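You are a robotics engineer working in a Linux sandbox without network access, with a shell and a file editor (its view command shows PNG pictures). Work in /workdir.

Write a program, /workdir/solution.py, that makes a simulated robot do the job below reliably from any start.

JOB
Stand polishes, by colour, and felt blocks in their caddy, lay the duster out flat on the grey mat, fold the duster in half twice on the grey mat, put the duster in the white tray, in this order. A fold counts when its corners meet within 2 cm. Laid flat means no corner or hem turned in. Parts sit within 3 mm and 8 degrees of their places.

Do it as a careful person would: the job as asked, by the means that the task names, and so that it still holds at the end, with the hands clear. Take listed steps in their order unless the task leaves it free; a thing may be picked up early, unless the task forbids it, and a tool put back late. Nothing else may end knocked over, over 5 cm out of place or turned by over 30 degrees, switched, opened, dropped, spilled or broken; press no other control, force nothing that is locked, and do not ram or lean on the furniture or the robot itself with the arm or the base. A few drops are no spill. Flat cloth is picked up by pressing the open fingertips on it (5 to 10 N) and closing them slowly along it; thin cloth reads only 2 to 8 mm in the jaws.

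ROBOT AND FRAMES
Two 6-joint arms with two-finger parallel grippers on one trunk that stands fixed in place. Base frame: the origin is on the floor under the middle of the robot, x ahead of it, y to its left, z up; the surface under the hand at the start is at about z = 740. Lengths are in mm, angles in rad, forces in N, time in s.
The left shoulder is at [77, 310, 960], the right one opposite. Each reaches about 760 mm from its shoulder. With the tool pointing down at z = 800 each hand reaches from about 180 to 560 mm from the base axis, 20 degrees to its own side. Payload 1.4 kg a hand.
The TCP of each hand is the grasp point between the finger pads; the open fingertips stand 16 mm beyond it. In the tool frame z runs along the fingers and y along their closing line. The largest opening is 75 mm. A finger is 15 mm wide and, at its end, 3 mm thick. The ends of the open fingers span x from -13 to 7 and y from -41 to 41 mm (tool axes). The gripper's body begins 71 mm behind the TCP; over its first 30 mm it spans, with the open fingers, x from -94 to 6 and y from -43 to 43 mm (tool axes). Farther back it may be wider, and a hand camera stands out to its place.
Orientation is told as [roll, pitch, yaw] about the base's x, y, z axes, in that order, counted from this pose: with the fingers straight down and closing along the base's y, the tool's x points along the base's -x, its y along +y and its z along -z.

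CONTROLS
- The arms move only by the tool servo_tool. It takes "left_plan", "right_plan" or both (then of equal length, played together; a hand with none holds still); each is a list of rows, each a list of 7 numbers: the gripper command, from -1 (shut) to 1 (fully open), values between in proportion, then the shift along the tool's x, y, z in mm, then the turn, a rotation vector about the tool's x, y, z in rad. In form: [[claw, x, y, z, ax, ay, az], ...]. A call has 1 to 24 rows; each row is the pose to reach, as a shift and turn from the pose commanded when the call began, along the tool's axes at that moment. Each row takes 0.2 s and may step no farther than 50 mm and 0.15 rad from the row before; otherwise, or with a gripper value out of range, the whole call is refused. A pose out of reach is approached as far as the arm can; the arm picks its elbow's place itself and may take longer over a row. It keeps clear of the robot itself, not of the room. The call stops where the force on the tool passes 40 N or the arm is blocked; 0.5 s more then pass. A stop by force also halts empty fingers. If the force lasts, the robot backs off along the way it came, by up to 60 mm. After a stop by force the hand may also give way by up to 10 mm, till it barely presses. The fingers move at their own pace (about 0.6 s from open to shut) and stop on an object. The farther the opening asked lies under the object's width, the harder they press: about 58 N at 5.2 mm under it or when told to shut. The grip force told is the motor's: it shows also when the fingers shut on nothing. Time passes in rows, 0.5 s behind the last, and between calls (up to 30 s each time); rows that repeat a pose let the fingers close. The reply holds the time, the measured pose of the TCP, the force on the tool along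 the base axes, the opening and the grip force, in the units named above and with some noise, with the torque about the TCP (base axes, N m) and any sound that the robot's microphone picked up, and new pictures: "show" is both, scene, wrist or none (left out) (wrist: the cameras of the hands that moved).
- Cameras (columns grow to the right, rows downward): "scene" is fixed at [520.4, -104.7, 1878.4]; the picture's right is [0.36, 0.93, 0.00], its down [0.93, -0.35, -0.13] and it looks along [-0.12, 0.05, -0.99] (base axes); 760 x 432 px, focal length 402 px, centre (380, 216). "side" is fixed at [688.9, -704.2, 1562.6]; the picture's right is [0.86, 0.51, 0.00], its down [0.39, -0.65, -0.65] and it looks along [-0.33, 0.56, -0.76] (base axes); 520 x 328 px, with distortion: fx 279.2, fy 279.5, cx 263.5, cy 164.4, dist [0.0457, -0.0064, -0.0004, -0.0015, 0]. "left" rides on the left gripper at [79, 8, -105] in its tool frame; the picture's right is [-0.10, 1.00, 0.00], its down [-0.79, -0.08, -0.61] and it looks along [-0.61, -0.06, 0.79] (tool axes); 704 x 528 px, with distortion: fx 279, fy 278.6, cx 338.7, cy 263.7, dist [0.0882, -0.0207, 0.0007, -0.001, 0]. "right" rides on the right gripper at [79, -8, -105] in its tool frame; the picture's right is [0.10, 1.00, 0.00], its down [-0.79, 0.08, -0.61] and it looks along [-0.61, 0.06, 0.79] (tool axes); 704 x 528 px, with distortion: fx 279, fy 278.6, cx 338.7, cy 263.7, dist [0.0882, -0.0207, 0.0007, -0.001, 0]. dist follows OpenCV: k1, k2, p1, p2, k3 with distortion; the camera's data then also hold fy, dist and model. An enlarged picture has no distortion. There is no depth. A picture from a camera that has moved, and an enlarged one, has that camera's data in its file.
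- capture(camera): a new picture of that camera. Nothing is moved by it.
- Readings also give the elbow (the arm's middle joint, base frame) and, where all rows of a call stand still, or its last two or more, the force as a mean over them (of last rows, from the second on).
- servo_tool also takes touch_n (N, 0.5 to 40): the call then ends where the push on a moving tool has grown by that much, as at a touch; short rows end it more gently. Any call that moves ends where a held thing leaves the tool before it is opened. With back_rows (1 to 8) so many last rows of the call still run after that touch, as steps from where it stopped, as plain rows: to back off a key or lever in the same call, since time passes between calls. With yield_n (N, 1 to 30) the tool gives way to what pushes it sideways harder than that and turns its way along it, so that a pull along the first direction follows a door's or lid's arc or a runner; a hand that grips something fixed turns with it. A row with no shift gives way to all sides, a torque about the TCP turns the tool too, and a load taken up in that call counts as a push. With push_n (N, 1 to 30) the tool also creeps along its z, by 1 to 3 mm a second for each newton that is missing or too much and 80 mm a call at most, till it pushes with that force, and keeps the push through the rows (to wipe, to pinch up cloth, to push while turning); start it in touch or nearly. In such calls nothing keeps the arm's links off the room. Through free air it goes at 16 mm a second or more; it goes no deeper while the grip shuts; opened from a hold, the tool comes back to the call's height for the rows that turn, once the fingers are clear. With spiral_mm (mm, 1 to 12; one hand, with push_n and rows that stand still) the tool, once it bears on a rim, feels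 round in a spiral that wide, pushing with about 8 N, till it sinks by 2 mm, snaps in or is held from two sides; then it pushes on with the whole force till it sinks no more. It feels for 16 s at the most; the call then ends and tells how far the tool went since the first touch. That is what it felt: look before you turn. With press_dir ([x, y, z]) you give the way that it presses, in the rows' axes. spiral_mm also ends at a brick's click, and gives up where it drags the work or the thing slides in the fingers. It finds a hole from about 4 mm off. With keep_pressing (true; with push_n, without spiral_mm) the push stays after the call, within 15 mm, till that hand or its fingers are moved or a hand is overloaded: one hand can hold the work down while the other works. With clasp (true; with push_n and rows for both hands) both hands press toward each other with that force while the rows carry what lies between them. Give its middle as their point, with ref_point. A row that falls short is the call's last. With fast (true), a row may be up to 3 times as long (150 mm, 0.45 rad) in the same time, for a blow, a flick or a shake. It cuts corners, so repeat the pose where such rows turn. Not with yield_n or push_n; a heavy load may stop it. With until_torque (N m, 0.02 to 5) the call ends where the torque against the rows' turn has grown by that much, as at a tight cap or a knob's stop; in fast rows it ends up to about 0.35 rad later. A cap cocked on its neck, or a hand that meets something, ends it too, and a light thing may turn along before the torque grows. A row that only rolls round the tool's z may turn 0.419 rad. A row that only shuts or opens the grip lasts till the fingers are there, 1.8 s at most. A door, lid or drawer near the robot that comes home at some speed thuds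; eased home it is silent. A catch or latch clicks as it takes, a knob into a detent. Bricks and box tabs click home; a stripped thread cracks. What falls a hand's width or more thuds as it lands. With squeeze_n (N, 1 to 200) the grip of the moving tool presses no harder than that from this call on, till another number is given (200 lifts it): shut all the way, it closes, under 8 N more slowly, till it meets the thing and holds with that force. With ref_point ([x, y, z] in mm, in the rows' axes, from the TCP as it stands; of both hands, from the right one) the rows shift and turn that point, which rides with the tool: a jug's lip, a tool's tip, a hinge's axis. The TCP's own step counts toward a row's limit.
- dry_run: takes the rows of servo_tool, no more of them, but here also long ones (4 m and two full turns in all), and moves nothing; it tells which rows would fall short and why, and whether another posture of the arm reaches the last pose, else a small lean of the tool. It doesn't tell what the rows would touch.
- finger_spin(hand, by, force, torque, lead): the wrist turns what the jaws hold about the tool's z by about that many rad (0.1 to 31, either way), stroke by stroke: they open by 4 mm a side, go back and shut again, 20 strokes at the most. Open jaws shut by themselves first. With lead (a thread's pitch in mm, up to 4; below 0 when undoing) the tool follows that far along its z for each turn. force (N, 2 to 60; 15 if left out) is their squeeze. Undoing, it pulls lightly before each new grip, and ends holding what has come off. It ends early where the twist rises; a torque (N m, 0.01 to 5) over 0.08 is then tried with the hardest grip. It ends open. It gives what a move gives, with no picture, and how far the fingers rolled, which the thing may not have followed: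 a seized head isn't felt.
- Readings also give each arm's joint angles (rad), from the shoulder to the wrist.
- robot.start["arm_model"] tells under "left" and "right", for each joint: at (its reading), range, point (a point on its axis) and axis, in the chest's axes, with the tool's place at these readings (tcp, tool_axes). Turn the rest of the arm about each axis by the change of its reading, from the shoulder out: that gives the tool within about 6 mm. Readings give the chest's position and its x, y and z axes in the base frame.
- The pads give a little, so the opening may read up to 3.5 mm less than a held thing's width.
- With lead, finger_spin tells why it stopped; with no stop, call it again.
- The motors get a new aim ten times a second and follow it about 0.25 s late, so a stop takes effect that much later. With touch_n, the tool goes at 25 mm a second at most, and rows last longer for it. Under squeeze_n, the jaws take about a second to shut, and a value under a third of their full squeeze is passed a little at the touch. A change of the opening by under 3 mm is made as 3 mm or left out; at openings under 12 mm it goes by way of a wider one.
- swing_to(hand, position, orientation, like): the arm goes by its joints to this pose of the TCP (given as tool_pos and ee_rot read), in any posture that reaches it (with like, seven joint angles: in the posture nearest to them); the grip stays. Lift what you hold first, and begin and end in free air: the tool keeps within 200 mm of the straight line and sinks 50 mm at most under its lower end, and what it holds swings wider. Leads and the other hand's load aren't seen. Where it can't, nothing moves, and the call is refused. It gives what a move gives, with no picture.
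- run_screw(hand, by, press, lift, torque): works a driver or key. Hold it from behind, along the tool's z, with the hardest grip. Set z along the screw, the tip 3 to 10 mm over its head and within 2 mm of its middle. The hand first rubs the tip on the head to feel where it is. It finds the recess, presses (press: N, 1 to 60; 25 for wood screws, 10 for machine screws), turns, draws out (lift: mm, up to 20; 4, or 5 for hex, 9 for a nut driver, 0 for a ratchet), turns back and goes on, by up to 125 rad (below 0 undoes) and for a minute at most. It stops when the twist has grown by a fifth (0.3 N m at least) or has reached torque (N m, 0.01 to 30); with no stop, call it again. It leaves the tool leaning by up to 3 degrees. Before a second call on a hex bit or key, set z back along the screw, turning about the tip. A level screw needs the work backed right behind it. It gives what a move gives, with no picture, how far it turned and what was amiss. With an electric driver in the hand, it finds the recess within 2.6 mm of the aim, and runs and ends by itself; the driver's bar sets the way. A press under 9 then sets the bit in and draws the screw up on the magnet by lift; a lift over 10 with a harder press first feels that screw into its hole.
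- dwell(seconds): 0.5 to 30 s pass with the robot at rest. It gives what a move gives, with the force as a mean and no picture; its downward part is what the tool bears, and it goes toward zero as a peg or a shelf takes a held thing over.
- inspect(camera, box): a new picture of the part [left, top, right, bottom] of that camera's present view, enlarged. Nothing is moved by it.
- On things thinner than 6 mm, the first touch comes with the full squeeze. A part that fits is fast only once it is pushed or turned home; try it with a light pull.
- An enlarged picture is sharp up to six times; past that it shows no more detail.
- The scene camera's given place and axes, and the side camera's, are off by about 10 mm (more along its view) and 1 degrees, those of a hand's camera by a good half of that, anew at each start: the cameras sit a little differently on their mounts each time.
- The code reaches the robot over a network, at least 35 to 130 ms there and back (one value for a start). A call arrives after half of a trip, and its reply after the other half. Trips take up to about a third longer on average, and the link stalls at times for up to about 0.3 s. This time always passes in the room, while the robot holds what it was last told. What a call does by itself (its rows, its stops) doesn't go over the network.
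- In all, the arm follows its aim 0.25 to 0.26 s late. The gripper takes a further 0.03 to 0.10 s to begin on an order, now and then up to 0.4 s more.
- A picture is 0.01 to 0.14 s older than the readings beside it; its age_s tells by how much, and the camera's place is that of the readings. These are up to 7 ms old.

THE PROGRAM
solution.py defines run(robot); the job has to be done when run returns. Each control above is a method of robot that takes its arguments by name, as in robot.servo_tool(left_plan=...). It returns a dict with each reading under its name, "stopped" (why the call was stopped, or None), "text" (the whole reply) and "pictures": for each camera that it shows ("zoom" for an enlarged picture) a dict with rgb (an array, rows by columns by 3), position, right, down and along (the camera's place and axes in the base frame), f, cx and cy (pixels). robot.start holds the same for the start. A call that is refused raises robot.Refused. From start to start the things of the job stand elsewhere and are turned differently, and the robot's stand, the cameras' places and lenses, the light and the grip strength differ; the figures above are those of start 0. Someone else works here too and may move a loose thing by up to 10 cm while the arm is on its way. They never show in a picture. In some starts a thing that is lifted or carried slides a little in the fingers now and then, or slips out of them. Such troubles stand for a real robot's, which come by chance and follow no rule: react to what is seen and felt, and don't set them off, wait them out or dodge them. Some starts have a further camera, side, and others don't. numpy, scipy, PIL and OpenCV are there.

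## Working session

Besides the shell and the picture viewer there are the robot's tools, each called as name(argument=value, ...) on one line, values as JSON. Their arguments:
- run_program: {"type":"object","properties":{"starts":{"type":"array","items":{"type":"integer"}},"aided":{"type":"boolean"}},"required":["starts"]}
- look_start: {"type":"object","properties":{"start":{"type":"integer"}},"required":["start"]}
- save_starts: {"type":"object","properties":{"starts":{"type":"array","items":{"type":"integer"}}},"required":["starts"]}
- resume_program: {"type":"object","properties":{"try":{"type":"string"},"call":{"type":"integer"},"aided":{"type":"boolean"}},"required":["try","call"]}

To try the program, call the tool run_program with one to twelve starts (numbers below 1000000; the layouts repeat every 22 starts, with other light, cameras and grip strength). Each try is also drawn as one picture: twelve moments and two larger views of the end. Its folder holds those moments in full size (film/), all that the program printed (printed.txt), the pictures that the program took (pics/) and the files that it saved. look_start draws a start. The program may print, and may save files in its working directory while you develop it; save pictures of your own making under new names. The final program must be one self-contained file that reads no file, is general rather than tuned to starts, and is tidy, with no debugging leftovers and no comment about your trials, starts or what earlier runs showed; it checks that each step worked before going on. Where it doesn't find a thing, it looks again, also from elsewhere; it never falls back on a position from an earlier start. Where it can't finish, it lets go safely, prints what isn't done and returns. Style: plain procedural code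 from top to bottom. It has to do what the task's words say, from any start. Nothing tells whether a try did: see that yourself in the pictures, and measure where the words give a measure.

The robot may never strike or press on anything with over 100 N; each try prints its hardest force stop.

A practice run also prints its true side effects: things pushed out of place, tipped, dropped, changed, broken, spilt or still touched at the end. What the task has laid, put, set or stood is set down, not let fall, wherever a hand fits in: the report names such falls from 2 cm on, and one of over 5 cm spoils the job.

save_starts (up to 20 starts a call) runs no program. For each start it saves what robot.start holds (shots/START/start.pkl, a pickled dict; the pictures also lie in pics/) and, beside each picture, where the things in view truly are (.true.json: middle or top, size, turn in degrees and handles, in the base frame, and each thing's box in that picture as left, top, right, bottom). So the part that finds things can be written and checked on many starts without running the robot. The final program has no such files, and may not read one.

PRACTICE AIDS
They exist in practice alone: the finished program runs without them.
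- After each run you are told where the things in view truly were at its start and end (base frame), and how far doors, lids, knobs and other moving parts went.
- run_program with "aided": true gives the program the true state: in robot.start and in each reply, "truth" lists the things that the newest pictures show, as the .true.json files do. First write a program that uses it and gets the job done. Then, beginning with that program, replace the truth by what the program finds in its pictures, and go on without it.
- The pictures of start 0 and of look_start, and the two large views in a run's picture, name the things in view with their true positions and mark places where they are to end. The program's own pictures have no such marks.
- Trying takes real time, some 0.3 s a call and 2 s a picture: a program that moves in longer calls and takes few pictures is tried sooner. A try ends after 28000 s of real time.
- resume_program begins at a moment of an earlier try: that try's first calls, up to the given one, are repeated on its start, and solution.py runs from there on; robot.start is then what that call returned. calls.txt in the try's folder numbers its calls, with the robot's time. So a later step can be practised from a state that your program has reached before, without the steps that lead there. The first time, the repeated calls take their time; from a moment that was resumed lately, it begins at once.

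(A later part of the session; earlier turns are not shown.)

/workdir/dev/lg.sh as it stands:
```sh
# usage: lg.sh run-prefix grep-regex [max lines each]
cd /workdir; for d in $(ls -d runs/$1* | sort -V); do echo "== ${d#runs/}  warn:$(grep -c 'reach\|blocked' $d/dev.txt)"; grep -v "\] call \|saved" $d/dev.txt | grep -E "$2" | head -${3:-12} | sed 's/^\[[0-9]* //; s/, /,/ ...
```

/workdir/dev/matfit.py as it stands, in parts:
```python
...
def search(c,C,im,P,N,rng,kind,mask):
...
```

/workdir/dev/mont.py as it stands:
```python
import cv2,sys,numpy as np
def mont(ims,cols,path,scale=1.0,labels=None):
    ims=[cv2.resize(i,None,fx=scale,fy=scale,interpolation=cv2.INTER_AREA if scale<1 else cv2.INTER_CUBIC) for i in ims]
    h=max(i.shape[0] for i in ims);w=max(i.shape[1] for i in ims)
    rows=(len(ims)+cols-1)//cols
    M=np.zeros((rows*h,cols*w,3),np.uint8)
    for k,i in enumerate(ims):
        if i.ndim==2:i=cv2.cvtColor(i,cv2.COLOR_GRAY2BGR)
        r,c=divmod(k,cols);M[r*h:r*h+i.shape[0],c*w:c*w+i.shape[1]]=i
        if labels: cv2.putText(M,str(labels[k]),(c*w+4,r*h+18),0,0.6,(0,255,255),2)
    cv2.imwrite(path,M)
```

```bash
cd /workdir/dev; sh lg.sh 119 . 16 | cut -c1-130; cat > mt.py <<'P'
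import glob,re,cv2,sys
from mont import *
fs=[f for r in sorted(glob.glob('/workdir/runs/%s*'%sys.argv[1]),key=lambda s:int(s.split('start')[1])) for f in sorted(glob.glob(r+'/s[0-9]*.png')) if re.search(sys.argv[2],f)]
s=int(sys.argv[4]) if len(sys.argv)>4 else 200
mont([cv2.resize(cv2.imread(f),(s,s),interpolation=cv2.INTER_AREA) for f in fs],int(sys.argv[3]),'/workdir/out/a.png',1,[f.split('/')[-2].split('start')[1]+' '+f.split('/')[-1][4:-4] for f in fs])
P
python3 mt.py 119 'fold2|tray' 8
```

```text
== 119_start0  warn:3
99] l1 0.7
280] LAY ldppp 0.950 0.99
303] TK  r[13,16] 2.5 [134,-131] l[12,15] 2.5 [130,-131] Wl 2.5
359] TB0 [[-8,-7],[-7,-7]] mid 4 0
380] TK  r[7,18] 2.8 [131,133,-135,-126] Wl 2.0
404] F2 [[6,4],[-4,-7],[8,9],[-11,-7]] W (2.0,2.8) max 25
485] SL  1.92[213,-166] 0.33[208,-159] 0.09[-9,13]
485] CL [[8,3],[-3,-7],[9,9],[-14,-6]] max 28 3.8
505] TR max 27.9 [[9,1],[-4,-13],[8,12],[-13,0]] z [2,2,4,6] box [[-64,-85],[97,80]] moved [0,0]
== 119_start2  warn:2
93] l1 1.0
294] LAY ldpppp 0.959 1.0
389] LAY pp 0.971 1.0
483] LAY pp 0.970 1.0
604] LAY ppp 0.967 1.0
641] EXC ~^^^^^^^^^^^^^^^^^^^^|  File "/workdir/dev/devutil.py",line 13,in f|    if s.t>LIMIT[0]: LIMIT[0]=1e9;raise core.Unfinish
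== 119_start3  warn:0
95] l1 1.0
192] LAY ldp 0.978 1.0
221] TK  r[13,44] 2.5 [134,-104] l[18,72] 2.5 [129,-132] Wl 2.5
279] TB0 [[-15,-3],[-14,-16]] mid 0 0
300] TK  r[10,29] 2.5 [134,137,-155,-129] Wl 3.8
323] F2 [[-9,32],[-14,-87],[34,137],[-11,-81]] W (3.8,2.5) max 229
398] SL  1.80[244,-76] 0.47[240,-58] 0.03[-7,9]
398] CL [[-12,57],[-5,-98],[26,138],[-9,-97]] max 238 3.8
498] SL  1.21[2,15] 0.18[6,20] -0.05[2,-5]
498] CL [[-53,25],[88,-52],[-121,85],[85,-58]] max 251 2.5
519] TR max 285.9 [[25,3],[106,-71],[-146,64],[15,5]] z [13,-3,1,27] box [[-74,-129],[222,85]] moved [7,-18]
== 119_start6  warn:0
95] l1 1.0
222] LAY ldpp 0.980 1.0
248] TK  r[10,14] 2.5 [135,-134] l[16,74] 2.5 [129,-133] Wl 2.5
304] TB0 [[-5,-2],[-6,-1]] mid 8 -9
324] TK  r[11,29] 2.9 [131,138,-132,-132] Wl 3.1
352] F2 [[-1,-1],[-5,-11],[5,3],[1,10]] W (3.1,2.9) max 22
453] SL  1.67[255,-68] 0.15[263,-56] 0.02[-12,7] 0.00[-1,1]
453] CL [[3,0],[-2,-11],[5,4],[-6,7]] max 19 3.1
473] TR max 27.3 [[3,-2],[-4,-16],[6,6],[-6,12]] z [4,1,4,6] box [[-88,-81],[80,94]] moved [0,-1]
== 119_start8  warn:5
91] l1 1.0
236] LAY ldppp 0.956 1.0
260] TK  r[11,35] 2.9 [132,-113] l[16,11] 2.9 [131,-133] Wl 2.9
316] TB0 [[-16,3],[-15,-11]] mid 8 -6
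336] TK  r[6,26] 3.6 [129,133,-136,-120] Wl 3.6
364] F2 [[-1,-16],[0,-29],[9,26],[-7,19]] W (2.9,3.6) max 55
489] SL  1.61[272,-94] 0.10[253,-90] 0.03[11,-7] -0.03[-10,-5] -0.00[-4,-3]
489] CL [[5,-14],[7,-27],[4,28],[-16,12]] max 55 2.9
508] TR max 51.9 [[6,-14],[16,-23],[-2,25],[-20,12]] z [9,2,6,6] box [[-79,-95],[89,83]] moved [1,-5]
== 119_start9  warn:0
93] l1 0.7
200] LAY ldp 0.981 1.0
222] TK  r[14,18] 2.1 [133,-134] l[15,17] 2.3 [129,-132] Wl 2.3
278] TB0 [[-3,-6],[-4,1]] mid 6 -6
298] TK  r[12,78] 2.7 [131,136,-127,-133] Wl 2.1
327] F2 [[3,-2],[-1,-18],[1,13],[-3,7]] W (2.1,2.7) max 30
431] SL  1.52[311,-42] 0.15[312,-30] 0.02[-10,10] 0.01[-1,2]
431] CL [[3,-2],[0,-17],[1,13],[-5,7]] max 30 4.4
451] TR max 29.7 [[0,-4],[9,-15],[-3,10],[-6,10]] z [3,1,4,6] box [[-87,-86],[76,91]] moved [0,0]
== 119_start11  warn:1
96] l1 0.7
206] LAY ldp 0.988 1.0
229] TK  r[12,37] 2.1 [134,-111] l[19,16] 2.7 [129,-134] Wl 2.7
285] TB0 [[-17,-8],[-15,-17]] mid -5 0
306] TK  r[28,8] 3.4 [114,102,-151,-125] Wl 0.8
354] TK  r[9,14] 2.7 [129,122,-139,-114] Wl 1.7
376] F2 [[7,10],[-11,-16],[18,15],[-14,-9]] W (1.7,2.5) max 43
508] SL  1.65[257,-104] 0.27[259,-90] 0.05[-12,17] 0.01[11,-6] -0.01[-2,2]
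508] CL [[3,12],[-6,-20],[13,20],[-9,-13]] max 44 3.6
528] TR max 47.2 [[2,13],[1,-18],[13,21],[-15,-17]] z [3,1,1,3] box [[-87,-78],[85,87]] moved [0,0]
== 119_start16  warn:0
95] l1 0.7
187] LAY ldp 0.982 1.0
208] TK  r[12,36] 2.0 [133,-112] l[12,15] 2.7 [132,-132] Wl 2.7
265] TB0 [[-8,-4],[-9,-9]] mid 5 -1
286] TK  r[8,18] 3.4 [131,135,-136,-130] Wl 2.0
309] F2 [[4,0],[1,1],[9,8],[-14,-9]] W (1.7,3.4) max 28
390] SL  1.79[229,-73] 0.21[233,-61] -0.01[-6,7]
390] CL [[6,0],[2,-2],[9,11],[-17,-9]] max 33 3.1
410] TR max 34.1 [[6,-1],[8,-4],[7,12],[-21,-7]] z [3,1,5,6] box [[-87,-71],[80,84]] moved [0,-1]
== 119_start17  warn:3
91] l1 0.7
184] LAY ldp 0.977 1.0
215] TK  r[11,22] 2.7 [132,-129] l[19,18] 2.1 [129,-132] Wl 2.1
273] TB0 [[-2,-10],[-1,-4]] mid -3 0
294] TK  r[8,11] 4.3 [132,134,-134,-134] Wl 2.4
316] F2 [[5,16],[-26,-6],[13,0],[8,-11]] W (2.4,3.9) max 39
426] SL  1.58[228,-69] 0.05[227,-62] 0.03[-13,9] -0.00[4,1]
426] CL [[9,15],[-23,-3],[13,-1],[0,-12]] max 37 3.6
446] TR max 34.2 [[3,16],[1,0],[7,0],[-11,-16]] z [3,1,2,3] box [[-76,-71],[94,95]] moved [3,-7]
== 119_start18  warn:10
96] l1 1.0
278] LAY lldp 0.975 1.0
312] TK  r[18,20] 2.4 [135,-133] l[15,15] 2.4 [126,-129] Wl 2.4
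369] TB0 [[-1,-16],[0,-3]] mid 2 1
391] TK  r[16,18] 3.3 [130,128,-128,-129] Wl 1.8
419] F2 [[2,-2],[-7,-14],[4,12],[1,5]] W (1.8,3.0) max 28
589] EXC keep('staged',d);lift_into_tray(d,tray);d=see_duster()|  File "/workdir/dev/core.py",line 2028,in bring_to_rim|    raise 
```

View /workdir/out/a.png

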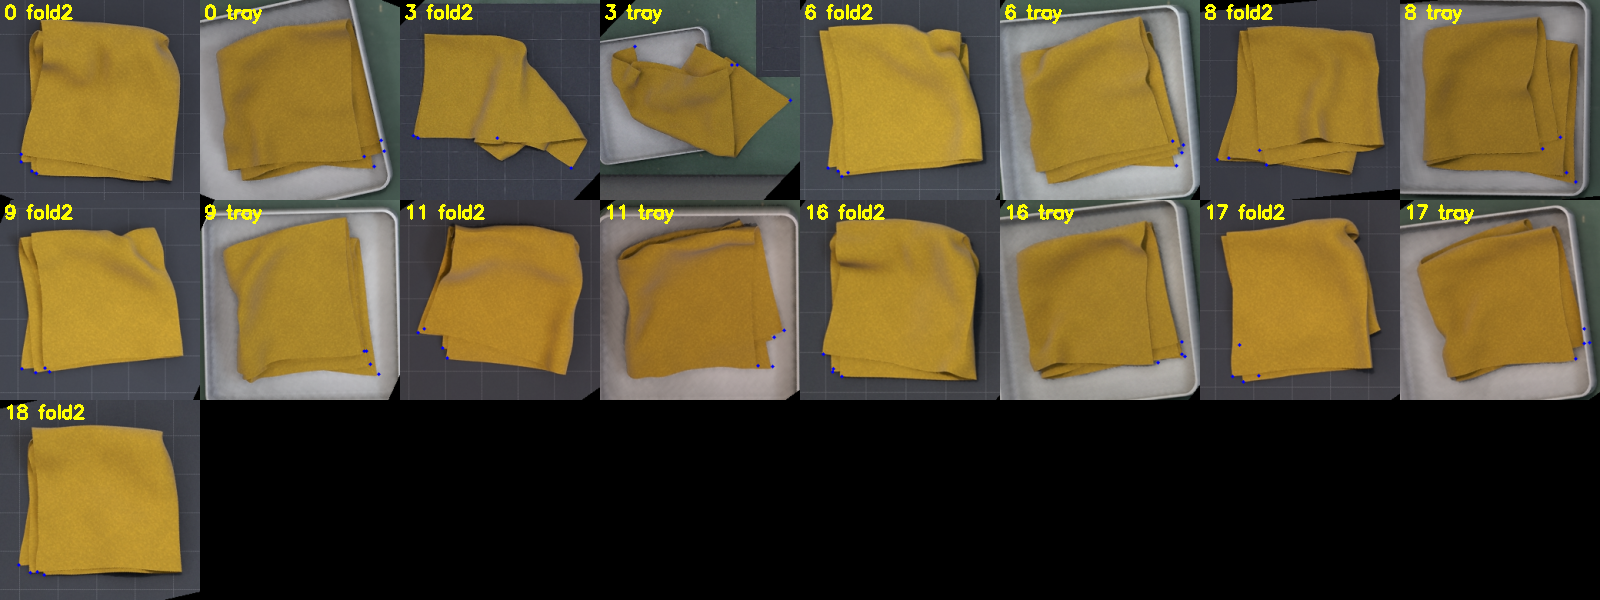

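```bash
cd /workdir/dev; python3 - <<'P'
import glob,re,cv2,numpy as np
from mont import *
ims=[];ls=[]
for n in (11,16,3,8,9,6,2):
    r='/workdir/runs/119_start%d'%n
    k=int([l for l in open(r+'/dev.txt') if 'saved laid' in l][0][1:].split()[0])
    allp=sorted(glob.glob(r+'/pics/*.png'))
    fs=[f for f in allp if re.search('_right|_left',f)]
    z=[f for f in allp if 'zoom' in f][2]
    fs=[f for f in fs if f>z and ('right' in f or n==2)][:1 if n!=2 else 2]
    for f in fs:
        im=cv2.imread(f);ims.append(im[150:400,40:660]);ls.append('%d %s'%(n,f.split('/')[-1]))
mont(ims,3,'/workdir/out/a.png',1,ls)
P
grep -v saved ../runs/119_start2/dev.txt | cut -c1-220 | head; grep "call" ../runs/119_start18/dev.txt | cut -c1-250 | head -12
```

```text
[60 93] l1 1.0
[139 259] call 139 servo_tool stopped:  ["left hand out of reach, approached as far as the arm can: row 3 (row 3: the arm would meet the robot's body; short by 6.0 mm and 0.017 rad)"] [] 
[159 294] LAY ldpppp 0.959 1.0
[203 378] call 203 servo_tool stopped:  ["right hand out of reach, approached as far as the arm can: row 4 (row 4: the arm would meet the robot's body; short by 4.0 mm and 0.0 rad)"] [] 
[209 389] LAY pp 0.971 1.0
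[259 483] LAY pp 0.970 1.0
[323 604] LAY ppp 0.967 1.0
[341 641] EXC ~^^^^^^^^^^^^^^^^^^^^|  File "/workdir/dev/devutil.py", line 13, in f|    if s.t>LIMIT[0]: LIMIT[0]=1e9;raise core.Unfinished('dev time limit')|                                  ^^^^^^^^^^^^^^^^^^^^^^^^^^^^
[167 325] call 167 servo_tool stopped:  ['right hand out of reach, approached as far as the arm can: row 3 (row 3: joint 4 at its end (1 is at the shoulder); short by 9.0 mm and 0.017 rad)'] [] 
[168 328] call 168 servo_tool stopped: in row 7 (right hand): the arm was blocked; the comman [] [] ['withdraw', 'park', 'travel', 'follow']
[184 369] call 184 servo_tool stopped: in row 18 (right hand): the force on the tool passed i [] [('right', [172.8, -70.7, 1036.9], [-1.3, -1.0, -1.7])] ['withdraw', 'park', 'travel', 'follow']
[189 373] call 189 servo_tool stopped: in row 2 (right hand): the arm was blocked; the comman [] [] ['lay_over', 'come_over', 'hover', 'set_jaws']
[235 464] call 235 servo_tool stopped: in row 24 (right hand): the arm was blocked; the comma [] [] ['step3', 'bring_to_rim', 'stroke', 'follow']
[238 475] call 238 servo_tool stopped: in row 17 (right hand): the arm was blocked; the comma [] [] ['withdraw', 'park', 'travel', 'follow']
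[249 494] call 249 servo_tool stopped: in row 6 (right hand): the arm was blocked; the comman [] [] ['step3', 'bring_to_rim', 'stroke', 'follow']
[252 504] call 252 servo_tool stopped: in row 17 (right hand): the arm was blocked; the comma [] [] ['withdraw', 'park', 'travel', 'follow']
[263 523] call 263 servo_tool stopped: in row 6 (right hand): the arm was blocked; the comman [] [] ['step3', 'bring_to_rim', 'stroke', 'follow']
[278 552] call 278 servo_tool stopped: in row 5 (right hand): the arm was blocked; the comman [] [] ['step3', 'bring_to_rim', 'stroke', 'follow']
[286 569] call 286 servo_tool stopped: in row 13 (right hand): the arm was blocked; the comma [] [] ['stroke', 'hover', 'travel', 'follow']
```

View /workdir/out/a.png

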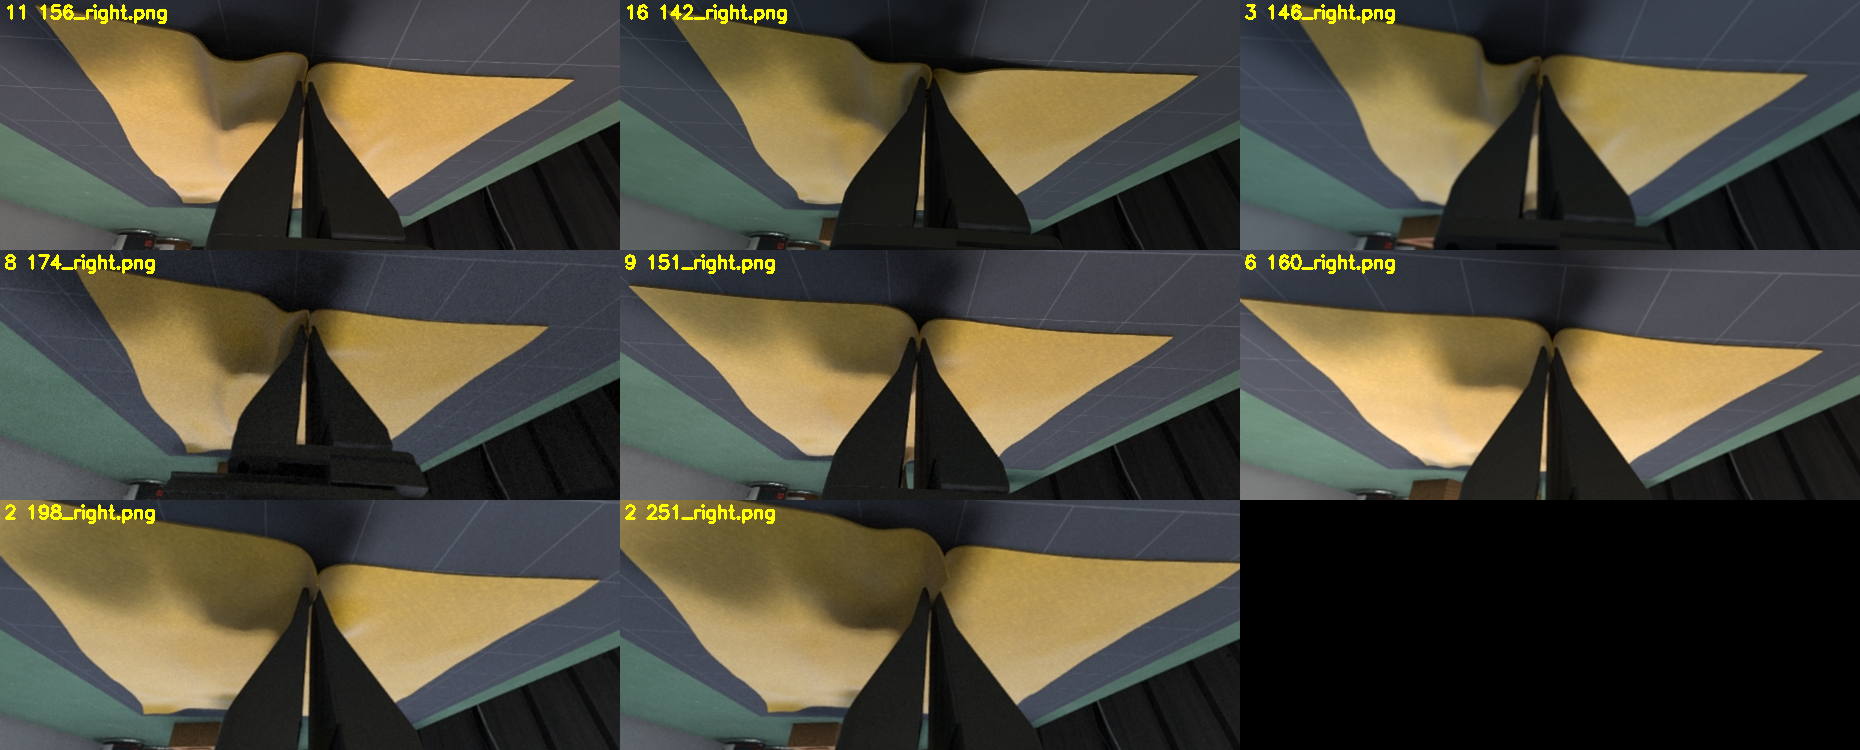

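```bash
cd /workdir/dev; wc -l src/*.py; cat build.py; cat src/80_folding.py
```

```text
   41 src/00_head.py
   81 src/10_geometry.py
  129 src/20_arm.py
  118 src/30_motion.py
   67 src/33_clearance.py
   22 src/35_touch.py
  146 src/40_camera.py
  153 src/50_calibration.py
  178 src/58_parts_models.py
  170 src/60_parts_survey.py
  153 src/62_parts_planning.py
  192 src/64_parts_handling.py
  126 src/70_duster_vision.py
  125 src/75_duster_handling.py
  137 src/77_laying_out.py
  119 src/80_folding.py
  114 src/85_tray.py
 2071 total
import glob
src=''.join(open(f).read() for f in sorted(glob.glob('/workdir/dev/src/*.py')))
open('/workdir/dev/core.py','w').write(src.rstrip()+'\n')


# ---------------------------------------------------------------- folding

FOLD_OPENING = 46.0


def spans(view, tool):
    """How far the duster reaches to the left and to the right of fingers that stand on its edge."""
    frame = flat_pose(apply(tool, tip_point(1)), 0, yaw_of(tool))
    plan = from_above(view, yellowness(log_colours(view)), apply(frame, plan_grid((4, -185), (24, 186), CLOTH_Z, 1.0)))[0]
    bare = plan < np.percentile(plan, [4, 65]) @ [0.7, 0.3]
    return np.array([75 + np.median(bare[:, 185 + 75 * way::way].argmax(1)) for way in (1, -1)])


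def took_evenly(cloth, hand, tool, slack):
    """Whether a hand holds a ridge that it drew in from both sides; a low hand camera cannot tell."""
    if not has_cloth(hand):
        return False
    if apply(tool @ ARMS[hand]["mount"], [0, 0, 0])[2] < MAT_Z + 65:
        return True
    taken = spans(cloth["view"], tool) - spans(hand_view(hand), where(hand))
    log_taken(cloth, {hand: taken})
    return 6 - slack < taken.min() < 23 + slack


def lay_over(cloth, paths, forces, slack, speed):
    """Pinch the middles of two edges and carry them along their paths; undo the pinch if it is poor."""
    tools = {hand: path[0] for hand, path in paths.items()}
    if not come_over(cloth, tools, FOLD_OPENING):
        return False
    take_ridge(tools, FOLD_OPENING, forces)
    if not all([took_evenly(cloth, hand, tool, slack) for hand, tool in tools.items()]):
        spread_ridge(tools, 68)
        withdraw(*tools)
        return False
    move({hand: path[1:] for hand, path in paths.items()}, speed)
    log_down()
    let_go(*paths)
    return True


def fold_once(cloth, attempt):
    """Pinch both ends of the middle line, let the halves hang together and lay them down.

    The half whose hem bulges goes beneath, so that it shows along the open side and
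    can be pinched there for the second fold. Gives the side that is open (1 near,
    -1 far), or None if a hand got no good hold.
    """
    sides = cloth["sides"]
    way = 1 if bulges(sides[1]).mean() > bulges(sides[3]).mean() else -1
    across = unit(cloth["corners"][2:].mean(0) - cloth["corners"][:2].mean(0))
    trailing = way * left_of(across)
    shift = STATE["mat"][:2, 3] + [TUNE["e1"] if way > 0 else -125, 0] - cloth["middle"]
    descent = [(230, 163), (215, 143), (175, 128), (115, 98), (60, 53), (25, 23), (0, 10)]
    for stretch in (1.0, 0.9, 0.8):
        paths = {}
        for hand, side in (("right", sides[0]), ("left", sides[2])):
            inward = -SIDE[hand] * across
            start = middle_of(side)[0] + (9 + 3 * (attempt % 3)) * inward
            down = [at(start + shift + trailing * stretch * left, MAT_Z + high) for left, high in descent]
            up = [at(start, 800), at(start, 860), (at(start, 905) + down[0]) / 2]
            paths[hand] = [nearest_workable(hand, at(start, CLOTH_Z), heading(inward), 0.35, FOLD_OPENING),
                           *(nearest_workable(hand, spot, heading(inward), 0.35, 30, trailing, lean)
                             for spot, lean in zip(up + down, [0.1] * 3 + [TUNE["l1"]] * 7))]
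        if whole(paths):
            forces = dict.fromkeys(HANDS, PINCH_FORCE + 2 * (attempt % 2))
            return way if lay_over(cloth, paths, forces, attempt, 15) else None
    raise Unfinished("the duster lies out of reach")


def turn_strip(cloth, way):
    """Slide the once-folded duster round by a quarter turn, its open side to the right."""
    middle = STATE["mat"][:2, 3]
    along = unit(cloth["corners"][2:].mean(0) - cloth["corners"][:2].mean(0))
    turn = (way + 1) * np.pi / 2 - heading(along)
    shift = np.array([middle[0] - 15, np.clip(-10, middle[1] - 95, middle[1] + 95)]) - cloth["middle"]
    choices = []
    for hand in HANDS:
        lever = SIDE[hand] * (120 * along - way * 50 * left_of(along))
        spots = [cloth["middle"] + shift * [min(1, 2.5 * part), part ** 3] + rot(UP * turn * part)[:2, :2] @ lever
                 for part in np.linspace(0, 1, 9)]
        paths = [(swing, sliding_path(hand, spots, swing)) for swing in (0, 0.4, -0.4, 0.8, -0.8, 1.2)]
        choices.append([(swing, path) for swing, path in paths if whole({hand: path})])

    def merit(pair):
        apart = min(gap_between_arms({hand: path[k] for hand, (_, path) in zip(HANDS, pair)}, 0) for k in (6, 8))
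        return min(apart, 70) - 12 * sum(abs(swing) for swing, _ in pair)

    if not all(choices):
        raise Unfinished("the folded duster lies out of reach")
    stroke({hand: path for hand, (_, path) in zip(HANDS, max(itertools.product(*choices), key=merit))})


def fold_again(cloth, attempt):
    """Pinch the strip at the middle of its open side and of its crease, let it hang and lay it toward the robot.

    The way down is shallow, so that the hanging ends trail and are drawn out straight.
    """
    sides, middle = cloth["sides"], STATE["mat"][:2, 3]
    ahead = unit(sides[0][-1] - sides[0][0])
    shift = np.array([middle[0] - 130 - cloth["middle"][0], max(0, middle[1] - 65 - cloth["middle"][1])])
    descent = [(300, 168), (300, 150), (150, 120), (80, 95), (35, 60), (10, 30), (0, 11)]
    for stretch in (1.0, 0.9, 0.8):
        paths = {}
        for hand, side, depth, along, tilt in (("left", sides[2], TUNE["ci"], TUNE["ol"], 0.7), ("right", sides[0], TUNE["oi"], TUNE["or"], 0.3)):
            inward = -SIDE[hand] * left_of(ahead)
            start = middle_of(side)[0] + (depth + 2 * attempt) * inward + along * ahead
            down = [at(start + shift + ahead * stretch * left, MAT_Z + high) for left, high in descent]
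            up = [at(start, 795), at(start + 20 * ahead, 850)]
            paths[hand] = [nearest_workable(hand, at(start, CLOTH_Z + (hand == "left")), heading(inward), tilt, FOLD_OPENING),
                           *(nearest_workable(hand, spot, heading(inward), tilt, 0, ahead, lean)
                             for spot, lean in zip(up + down, [0, 0.1, 0.2] + [TUNE["l2"]] * 6))]
        if whole(paths):
            return lay_over(cloth, paths, {"left": TUNE["fl"], "right": TUNE["fr"]}, 3 + 3 * attempt, 16)
    raise Unfinished("the folded duster lies out of reach")


TUNE = {"e1": 50, "l1": 0.7, "gap": 115, "ci": 6, "oi": 11, "ol": -3, "or": 2, "l2": 0.45, "fl": 9, "fr": 7, "d": 38, "gf": 6, "H": 88}
```

```bash
cd /workdir/dev; cat src/75_duster_handling.py src/85_tray.py
```

```text
# ---------------------------------------------------------------- handling cloth

TILTS = np.arange(0.4, 0.73, 0.04)
PINCH_FORCE = 5.5
STROKE_FORCE = 4.0
CLOTH_FRICTION = 0.65


def leaned(tool, about, toward, angle):
    """The tool swung about a place, so that its fingers point more toward a level direction."""
    pivot = pose(place=about)
    return nudged(pivot, np.r_[0, 0, 0, np.cross(-UP, at(toward, 0)) * angle]) @ inverse(pivot) @ tool


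def nearest_workable(hand, spot, yaw, tilt, opening=0, toward=(1, 0), lean=None):
    """The workable pose with the fingertips at a spot whose tilt and lean are nearest to the wish; or None."""
    leans = [0.0] if lean is None else np.arange(-0.6, 1.45, 0.1)
    changes = np.arange(-0.2, 0.41, 0.05 if lean is None else 0.1)
    for angle, change in sorted(itertools.product(leans, changes), key=lambda o: abs(o[0] - (lean or 0)) + 2 * abs(o[1])):
        tool = leaned(tip_pose(spot, yaw, tilt + change), spot, toward, angle)
        if workable(hand, [tool], opening):
            return tool
    return None


def whole(paths):
    """Whether every hand has a pose for every step."""
    return all(path is not None and all(tool is not None for tool in path) for path in paths.values())


def hover(tools, opening):
    """Bring hands over their places from their own sides, the fingers set."""
    set_jaws({hand: opening for hand in tools})
    apart = 25 * (len(tools) - 1)
    for height, aside in ((900, 2 * apart), (815, 0.6 * apart)):
        travel({hand: raised(hand, shifted(tool, [0, SIDE[hand] * aside, 0]), height) for hand, tool in tools.items()})


def press_down(tools, forces):
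    """Set fingertips down on cloth from just above, and press."""
    move({hand: [shifted(tool, UP * 12)] for hand, tool in tools.items()}, 20)
    settle({hand: reading_for(hand, shifted(tool, UP * 12)) for hand, tool in tools.items()}, 1.5, 2)
    follow({hand: [reading_for(hand, tool), pressing(hand, tool, forces[hand])] for hand, tool in tools.items()}, 8)


def has_cloth(hand):
    return width(hand) > 1.0


def take_ridge(tools, opening, forces):
    """Press, shut the fingers slowly while the push eases, and lift the ridge between them a little."""
    press_down(tools, forces)
    shares = np.r_[np.linspace(0, 1, int(opening / 4.5) + 1)[1:], 1, 1]
    play({hand: [pressing(hand, tool, forces[hand] * (1 - 0.35 * share)) for share in shares] for hand, tool in tools.items()},
         {hand: opening * (1 - shares) for hand in tools})
    move({hand: [shifted(tool, UP * 15)] for hand, tool in tools.items()}, 10)


def spread_ridge(tools, opening):
    """Undo a pinch: press lightly, open the fingers along the cloth and lift them off."""
    follow({hand: [pressing(hand, tool, PINCH_FORCE)] for hand, tool in tools.items()}, 8)
    set_jaws({hand: opening for hand in tools}, int(opening / 7))
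    move({hand: [shifted(tool, UP * 22)] for hand, tool in tools.items()}, 12)


def come_over(cloth, tools, opening):
    """Bring the hands over the duster; withdraw them again if it has moved meanwhile."""
    hover(tools, opening)
    if has_moved(cloth):
        withdraw(*tools)
        return False
    return True


def pinch(cloth, tools, opening):
    """Pinch the duster up with each hand, trying again where one gets none; else all withdraw."""
    if not come_over(cloth, tools, opening):
        return False
    empty = tools
    for deeper, force in ((0, PINCH_FORCE), (5, PINCH_FORCE + 3), (9, PINCH_FORCE)):
        empty = {hand: shifted(tools[hand], at(direction(yaw_of(tools[hand])) * deeper, 0)) for hand in empty}
        take_ridge(empty, opening, dict.fromkeys(empty, force))
        log_pinch(empty)
        empty = [hand for hand in tools if not has_cloth(hand)]
        if not empty:
            return True
        spread_ridge({hand: tools[hand] for hand in empty}, opening)
    spread_ridge(tools, opening)
    withdraw(*tools)
    return False


def let_go(*hands, opening=30):
    """Open the fingers where they are, draw them up out of the cloth and take the arms away."""
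    set_jaws({hand: opening for hand in hands}, int(opening / 7))
    withdraw(*hands)


def withdraw(*hands):
    tools = {hand: where(hand) for hand in hands}
    apart = 50 * (len(hands) - 1)
    move({hand: [shifted(tool, UP * 35), raised(hand, shifted(tool, [0, SIDE[hand] * apart, 0]), tool[2, 3] + 100)]
          for hand, tool in tools.items()}, 15)
    park(*hands)


def sliding_path(hand, spots, swing, opening=0):
    """Poses that draw the fingertips through some spots, pointing away from the shoulder but for a swing."""
    return [nearest_workable(hand, at(spot, CLOTH_Z), bearing_to(hand, spot) - SIDE[hand] * swing, 0.5, opening)
            for spot in spots]


def stroke(paths, opening=0, force=STROKE_FORCE):
    """Slide cloth along under the pressed fingertips."""
    firsts = {hand: path[0] for hand, path in paths.items()}
    hover(firsts, opening)
    press_down(firsts, dict.fromkeys(paths, force))
    tips = {hand: np.array([apply(tool, [0, 0, TIP_REACH])[:2] for tool in path]) for hand, path in paths.items()}
    follow({hand: [pressing(hand, tool, force, CLOTH_FRICTION * step / max(np.linalg.norm(step), 4))
                   for tool, step in zip(path, np.gradient(tips[hand], axis=0))] for hand, path in paths.items()}, 10)
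    log_stroke(paths)
    move({hand: [path[-1]] for hand, path in paths.items()}, 8)
    withdraw(*paths)


# ---------------------------------------------------------------- into the tray

TRAY_HALF = 105.0
TRAY_RIM_Z = 765.0
STACK_Z = 747.0
SLIDE_OPENING = 26.0
SLIDE_FORCE = 8.0


def find_tray(view):
    """The middle and turn of the white tray in a scene view; or None."""
    middle, step = STATE["mat"][:2, 3], 2.0
    points = plan_grid(middle + [-200, -640], middle + [360, -60], TRAY_RIM_Z - 4, step)
    plan, seen = from_above(view, log_colours(view), points)
    pale = plan.min(-1)
    for lift in (0.55, 0.4, 0.7):
        mask = (seen & (pale > np.median(pale[seen]) + lift)).astype(np.uint8)
        for contour in cv2.findContours(mask, cv2.RETR_EXTERNAL, cv2.CHAIN_APPROX_NONE)[0]:
            place, size, turn = cv2.minAreaRect(points[contour[:, 0, 1], contour[:, 0, 0], :2].astype(np.float32))
            if np.abs(np.array(size) - 2 * TRAY_HALF).max() < 14:
                return {"middle": np.array(place), "yaw": wrapped(np.radians(turn), np.pi / 2)}
    return None


def see_tray():
    middle = STATE["mat"][:2, 3]
    for _ in range(3):
        tray = find_tray(scene_view(middle + [-200, -640], middle + [360, -60], TRAY_RIM_Z))
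        if tray:
            return tray
    raise Unfinished("the tray is not to be seen")


def in_tray(points, tray, margin=0):
    return np.abs((points - tray["middle"]) @ rot(UP * tray["yaw"])[:2, :2]).max() < TRAY_HALF - margin


def last_crease(cloth, inward):
    """The side of the folded duster whose inward normal is nearest to a direction."""
    return max(cloth["sides"], key=lambda side: middle_of(side)[1] @ inward)


def turning_path(hand, middle, shift, turn, swing):
    """Poses for open fingertips that shift and turn the folded duster under them."""
    lever = 15 * unit(ARMS[hand]["points"][0, :2] - middle - shift)
    yaw = bearing_to(hand, middle + shift) + swing
    return [nearest_workable(hand, at(middle + shift * part + rot(UP * turn * (part - 1))[:2, :2] @ lever, STACK_Z),
                             yaw + turn * (part - 1), 0.35, SLIDE_OPENING) for part in np.linspace(0, 1, 7)]


def bring_to_rim(tray):
    """Slide the folded duster to the tray's left rim, its last crease leading."""
    way, inward = direction(tray["yaw"] + np.pi / 2), direction(0)
    for _ in range(6):
        cloth = see_duster()
        inward = middle_of(last_crease(cloth, inward))[1]
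        turn = wrapped(heading(way) - heading(inward), 2 * np.pi)
        shift = tray["middle"] + way * (TRAY_HALF + TUNE["gap"]) - cloth["middle"]
        log_slide(turn, shift)
        if abs(turn) < 0.14 and abs(shift @ left_of(way)) < 9 and -22 < shift @ way < 16:
            return cloth
        wishes = [(0, turn), (-0.1, turn), (0, turn / 2)] if turn > 0.6 else [(1, turn), (0.6, turn), (0.5, 0)]
        for (share, angle), hand, swing in itertools.product(wishes, HANDS[::-1], (0, 0.3, -0.3, 0.6)):
            path = turning_path(hand, cloth["middle"], share * shift, angle, swing + angle / 2 * (turn > 0.6))
            if whole({hand: path}):
                stroke({hand: path}, SLIDE_OPENING, SLIDE_FORCE)
                inward = direction(heading(inward) + 0.85 * angle)
                break
    raise Unfinished("the folded duster could not be slid to the tray")


def clamp_pose(spot, inward, opening, lean):
    """The right hand's pose that closes along a direction, with the tip of its farther finger at a spot."""
    tool = leaned(tool_pose([0, 0, 0], heading(inward) - np.pi / 2, 0.68), np.zeros(3), inward, lean)
    return shifted(tool, spot - apply(tool, [7, opening / 2, TIP_REACH]))


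def clamp_crease(cloth, way):
    """Hold the folded duster down with one finger while the other sweeps its last crease up against it."""
    edge, inward = middle_of(last_crease(cloth, way))
    openings = np.r_[np.arange(TUNE["d"] + 14, 0, -4.0), 0, 0]
    tools = [clamp_pose(at(edge + TUNE["d"] * inward, MAT_Z + 4), inward, opening, min(0.4, np.arcsin(4 / opening)))
             for opening in np.maximum(openings, 6)]
    if not workable("right", [tools[0], tools[-1]], openings[0]):
        raise Unfinished("the folded duster lies out of reach")
    if not come_over(cloth, {"right": tools[0]}, openings[0]):
        return None
    press_down({"right": tools[0]}, {"right": TUNE["gf"]})
    play({"right": [pressing("right", tool, TUNE["gf"]) for tool in tools]}, {"right": openings})
    move({"right": [shifted(tools[-1], UP * 15)]}, 9)
    log_clamp()
    if has_cloth("right"):
        return tools[-1]
    let_go("right")
    return None


def lift_into_tray(cloth, tray):
    """Carry the folded duster by its last crease over the rim, its open end trailing, and lay it in the tray."""
    way = direction(tray["yaw"] + np.pi / 2)
    grasp = clamp_crease(cloth, way)
    if grasp is None:
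        return
    start, top = (grasp[:2, 3] - tray["middle"]) @ way, TUNE["H"]
    marks = [(start + 5, 50, 0.4), (start + 10, top, 0.4), (70, top, 0.4), (25, top - 15, 0.4),
             (-20, 50, 0.4), (-40, 28, 0.4), (-40, 10, 0.2)]
    spots = [at(tray["middle"] + way * far, MAT_Z + high) for far, high, _ in marks]
    move({"right": [clamp_pose(spot, way, 6, mark[2]) for spot, mark in zip(spots, marks)]}, 9)
    log_clamp()
    openings = np.linspace(0, 38, 8)[1:]
    play({"right": [reading_for("right", clamp_pose(spots[-1], way, opening, 0.2)) for opening in openings]}, {"right": openings})
    withdraw("right")
```

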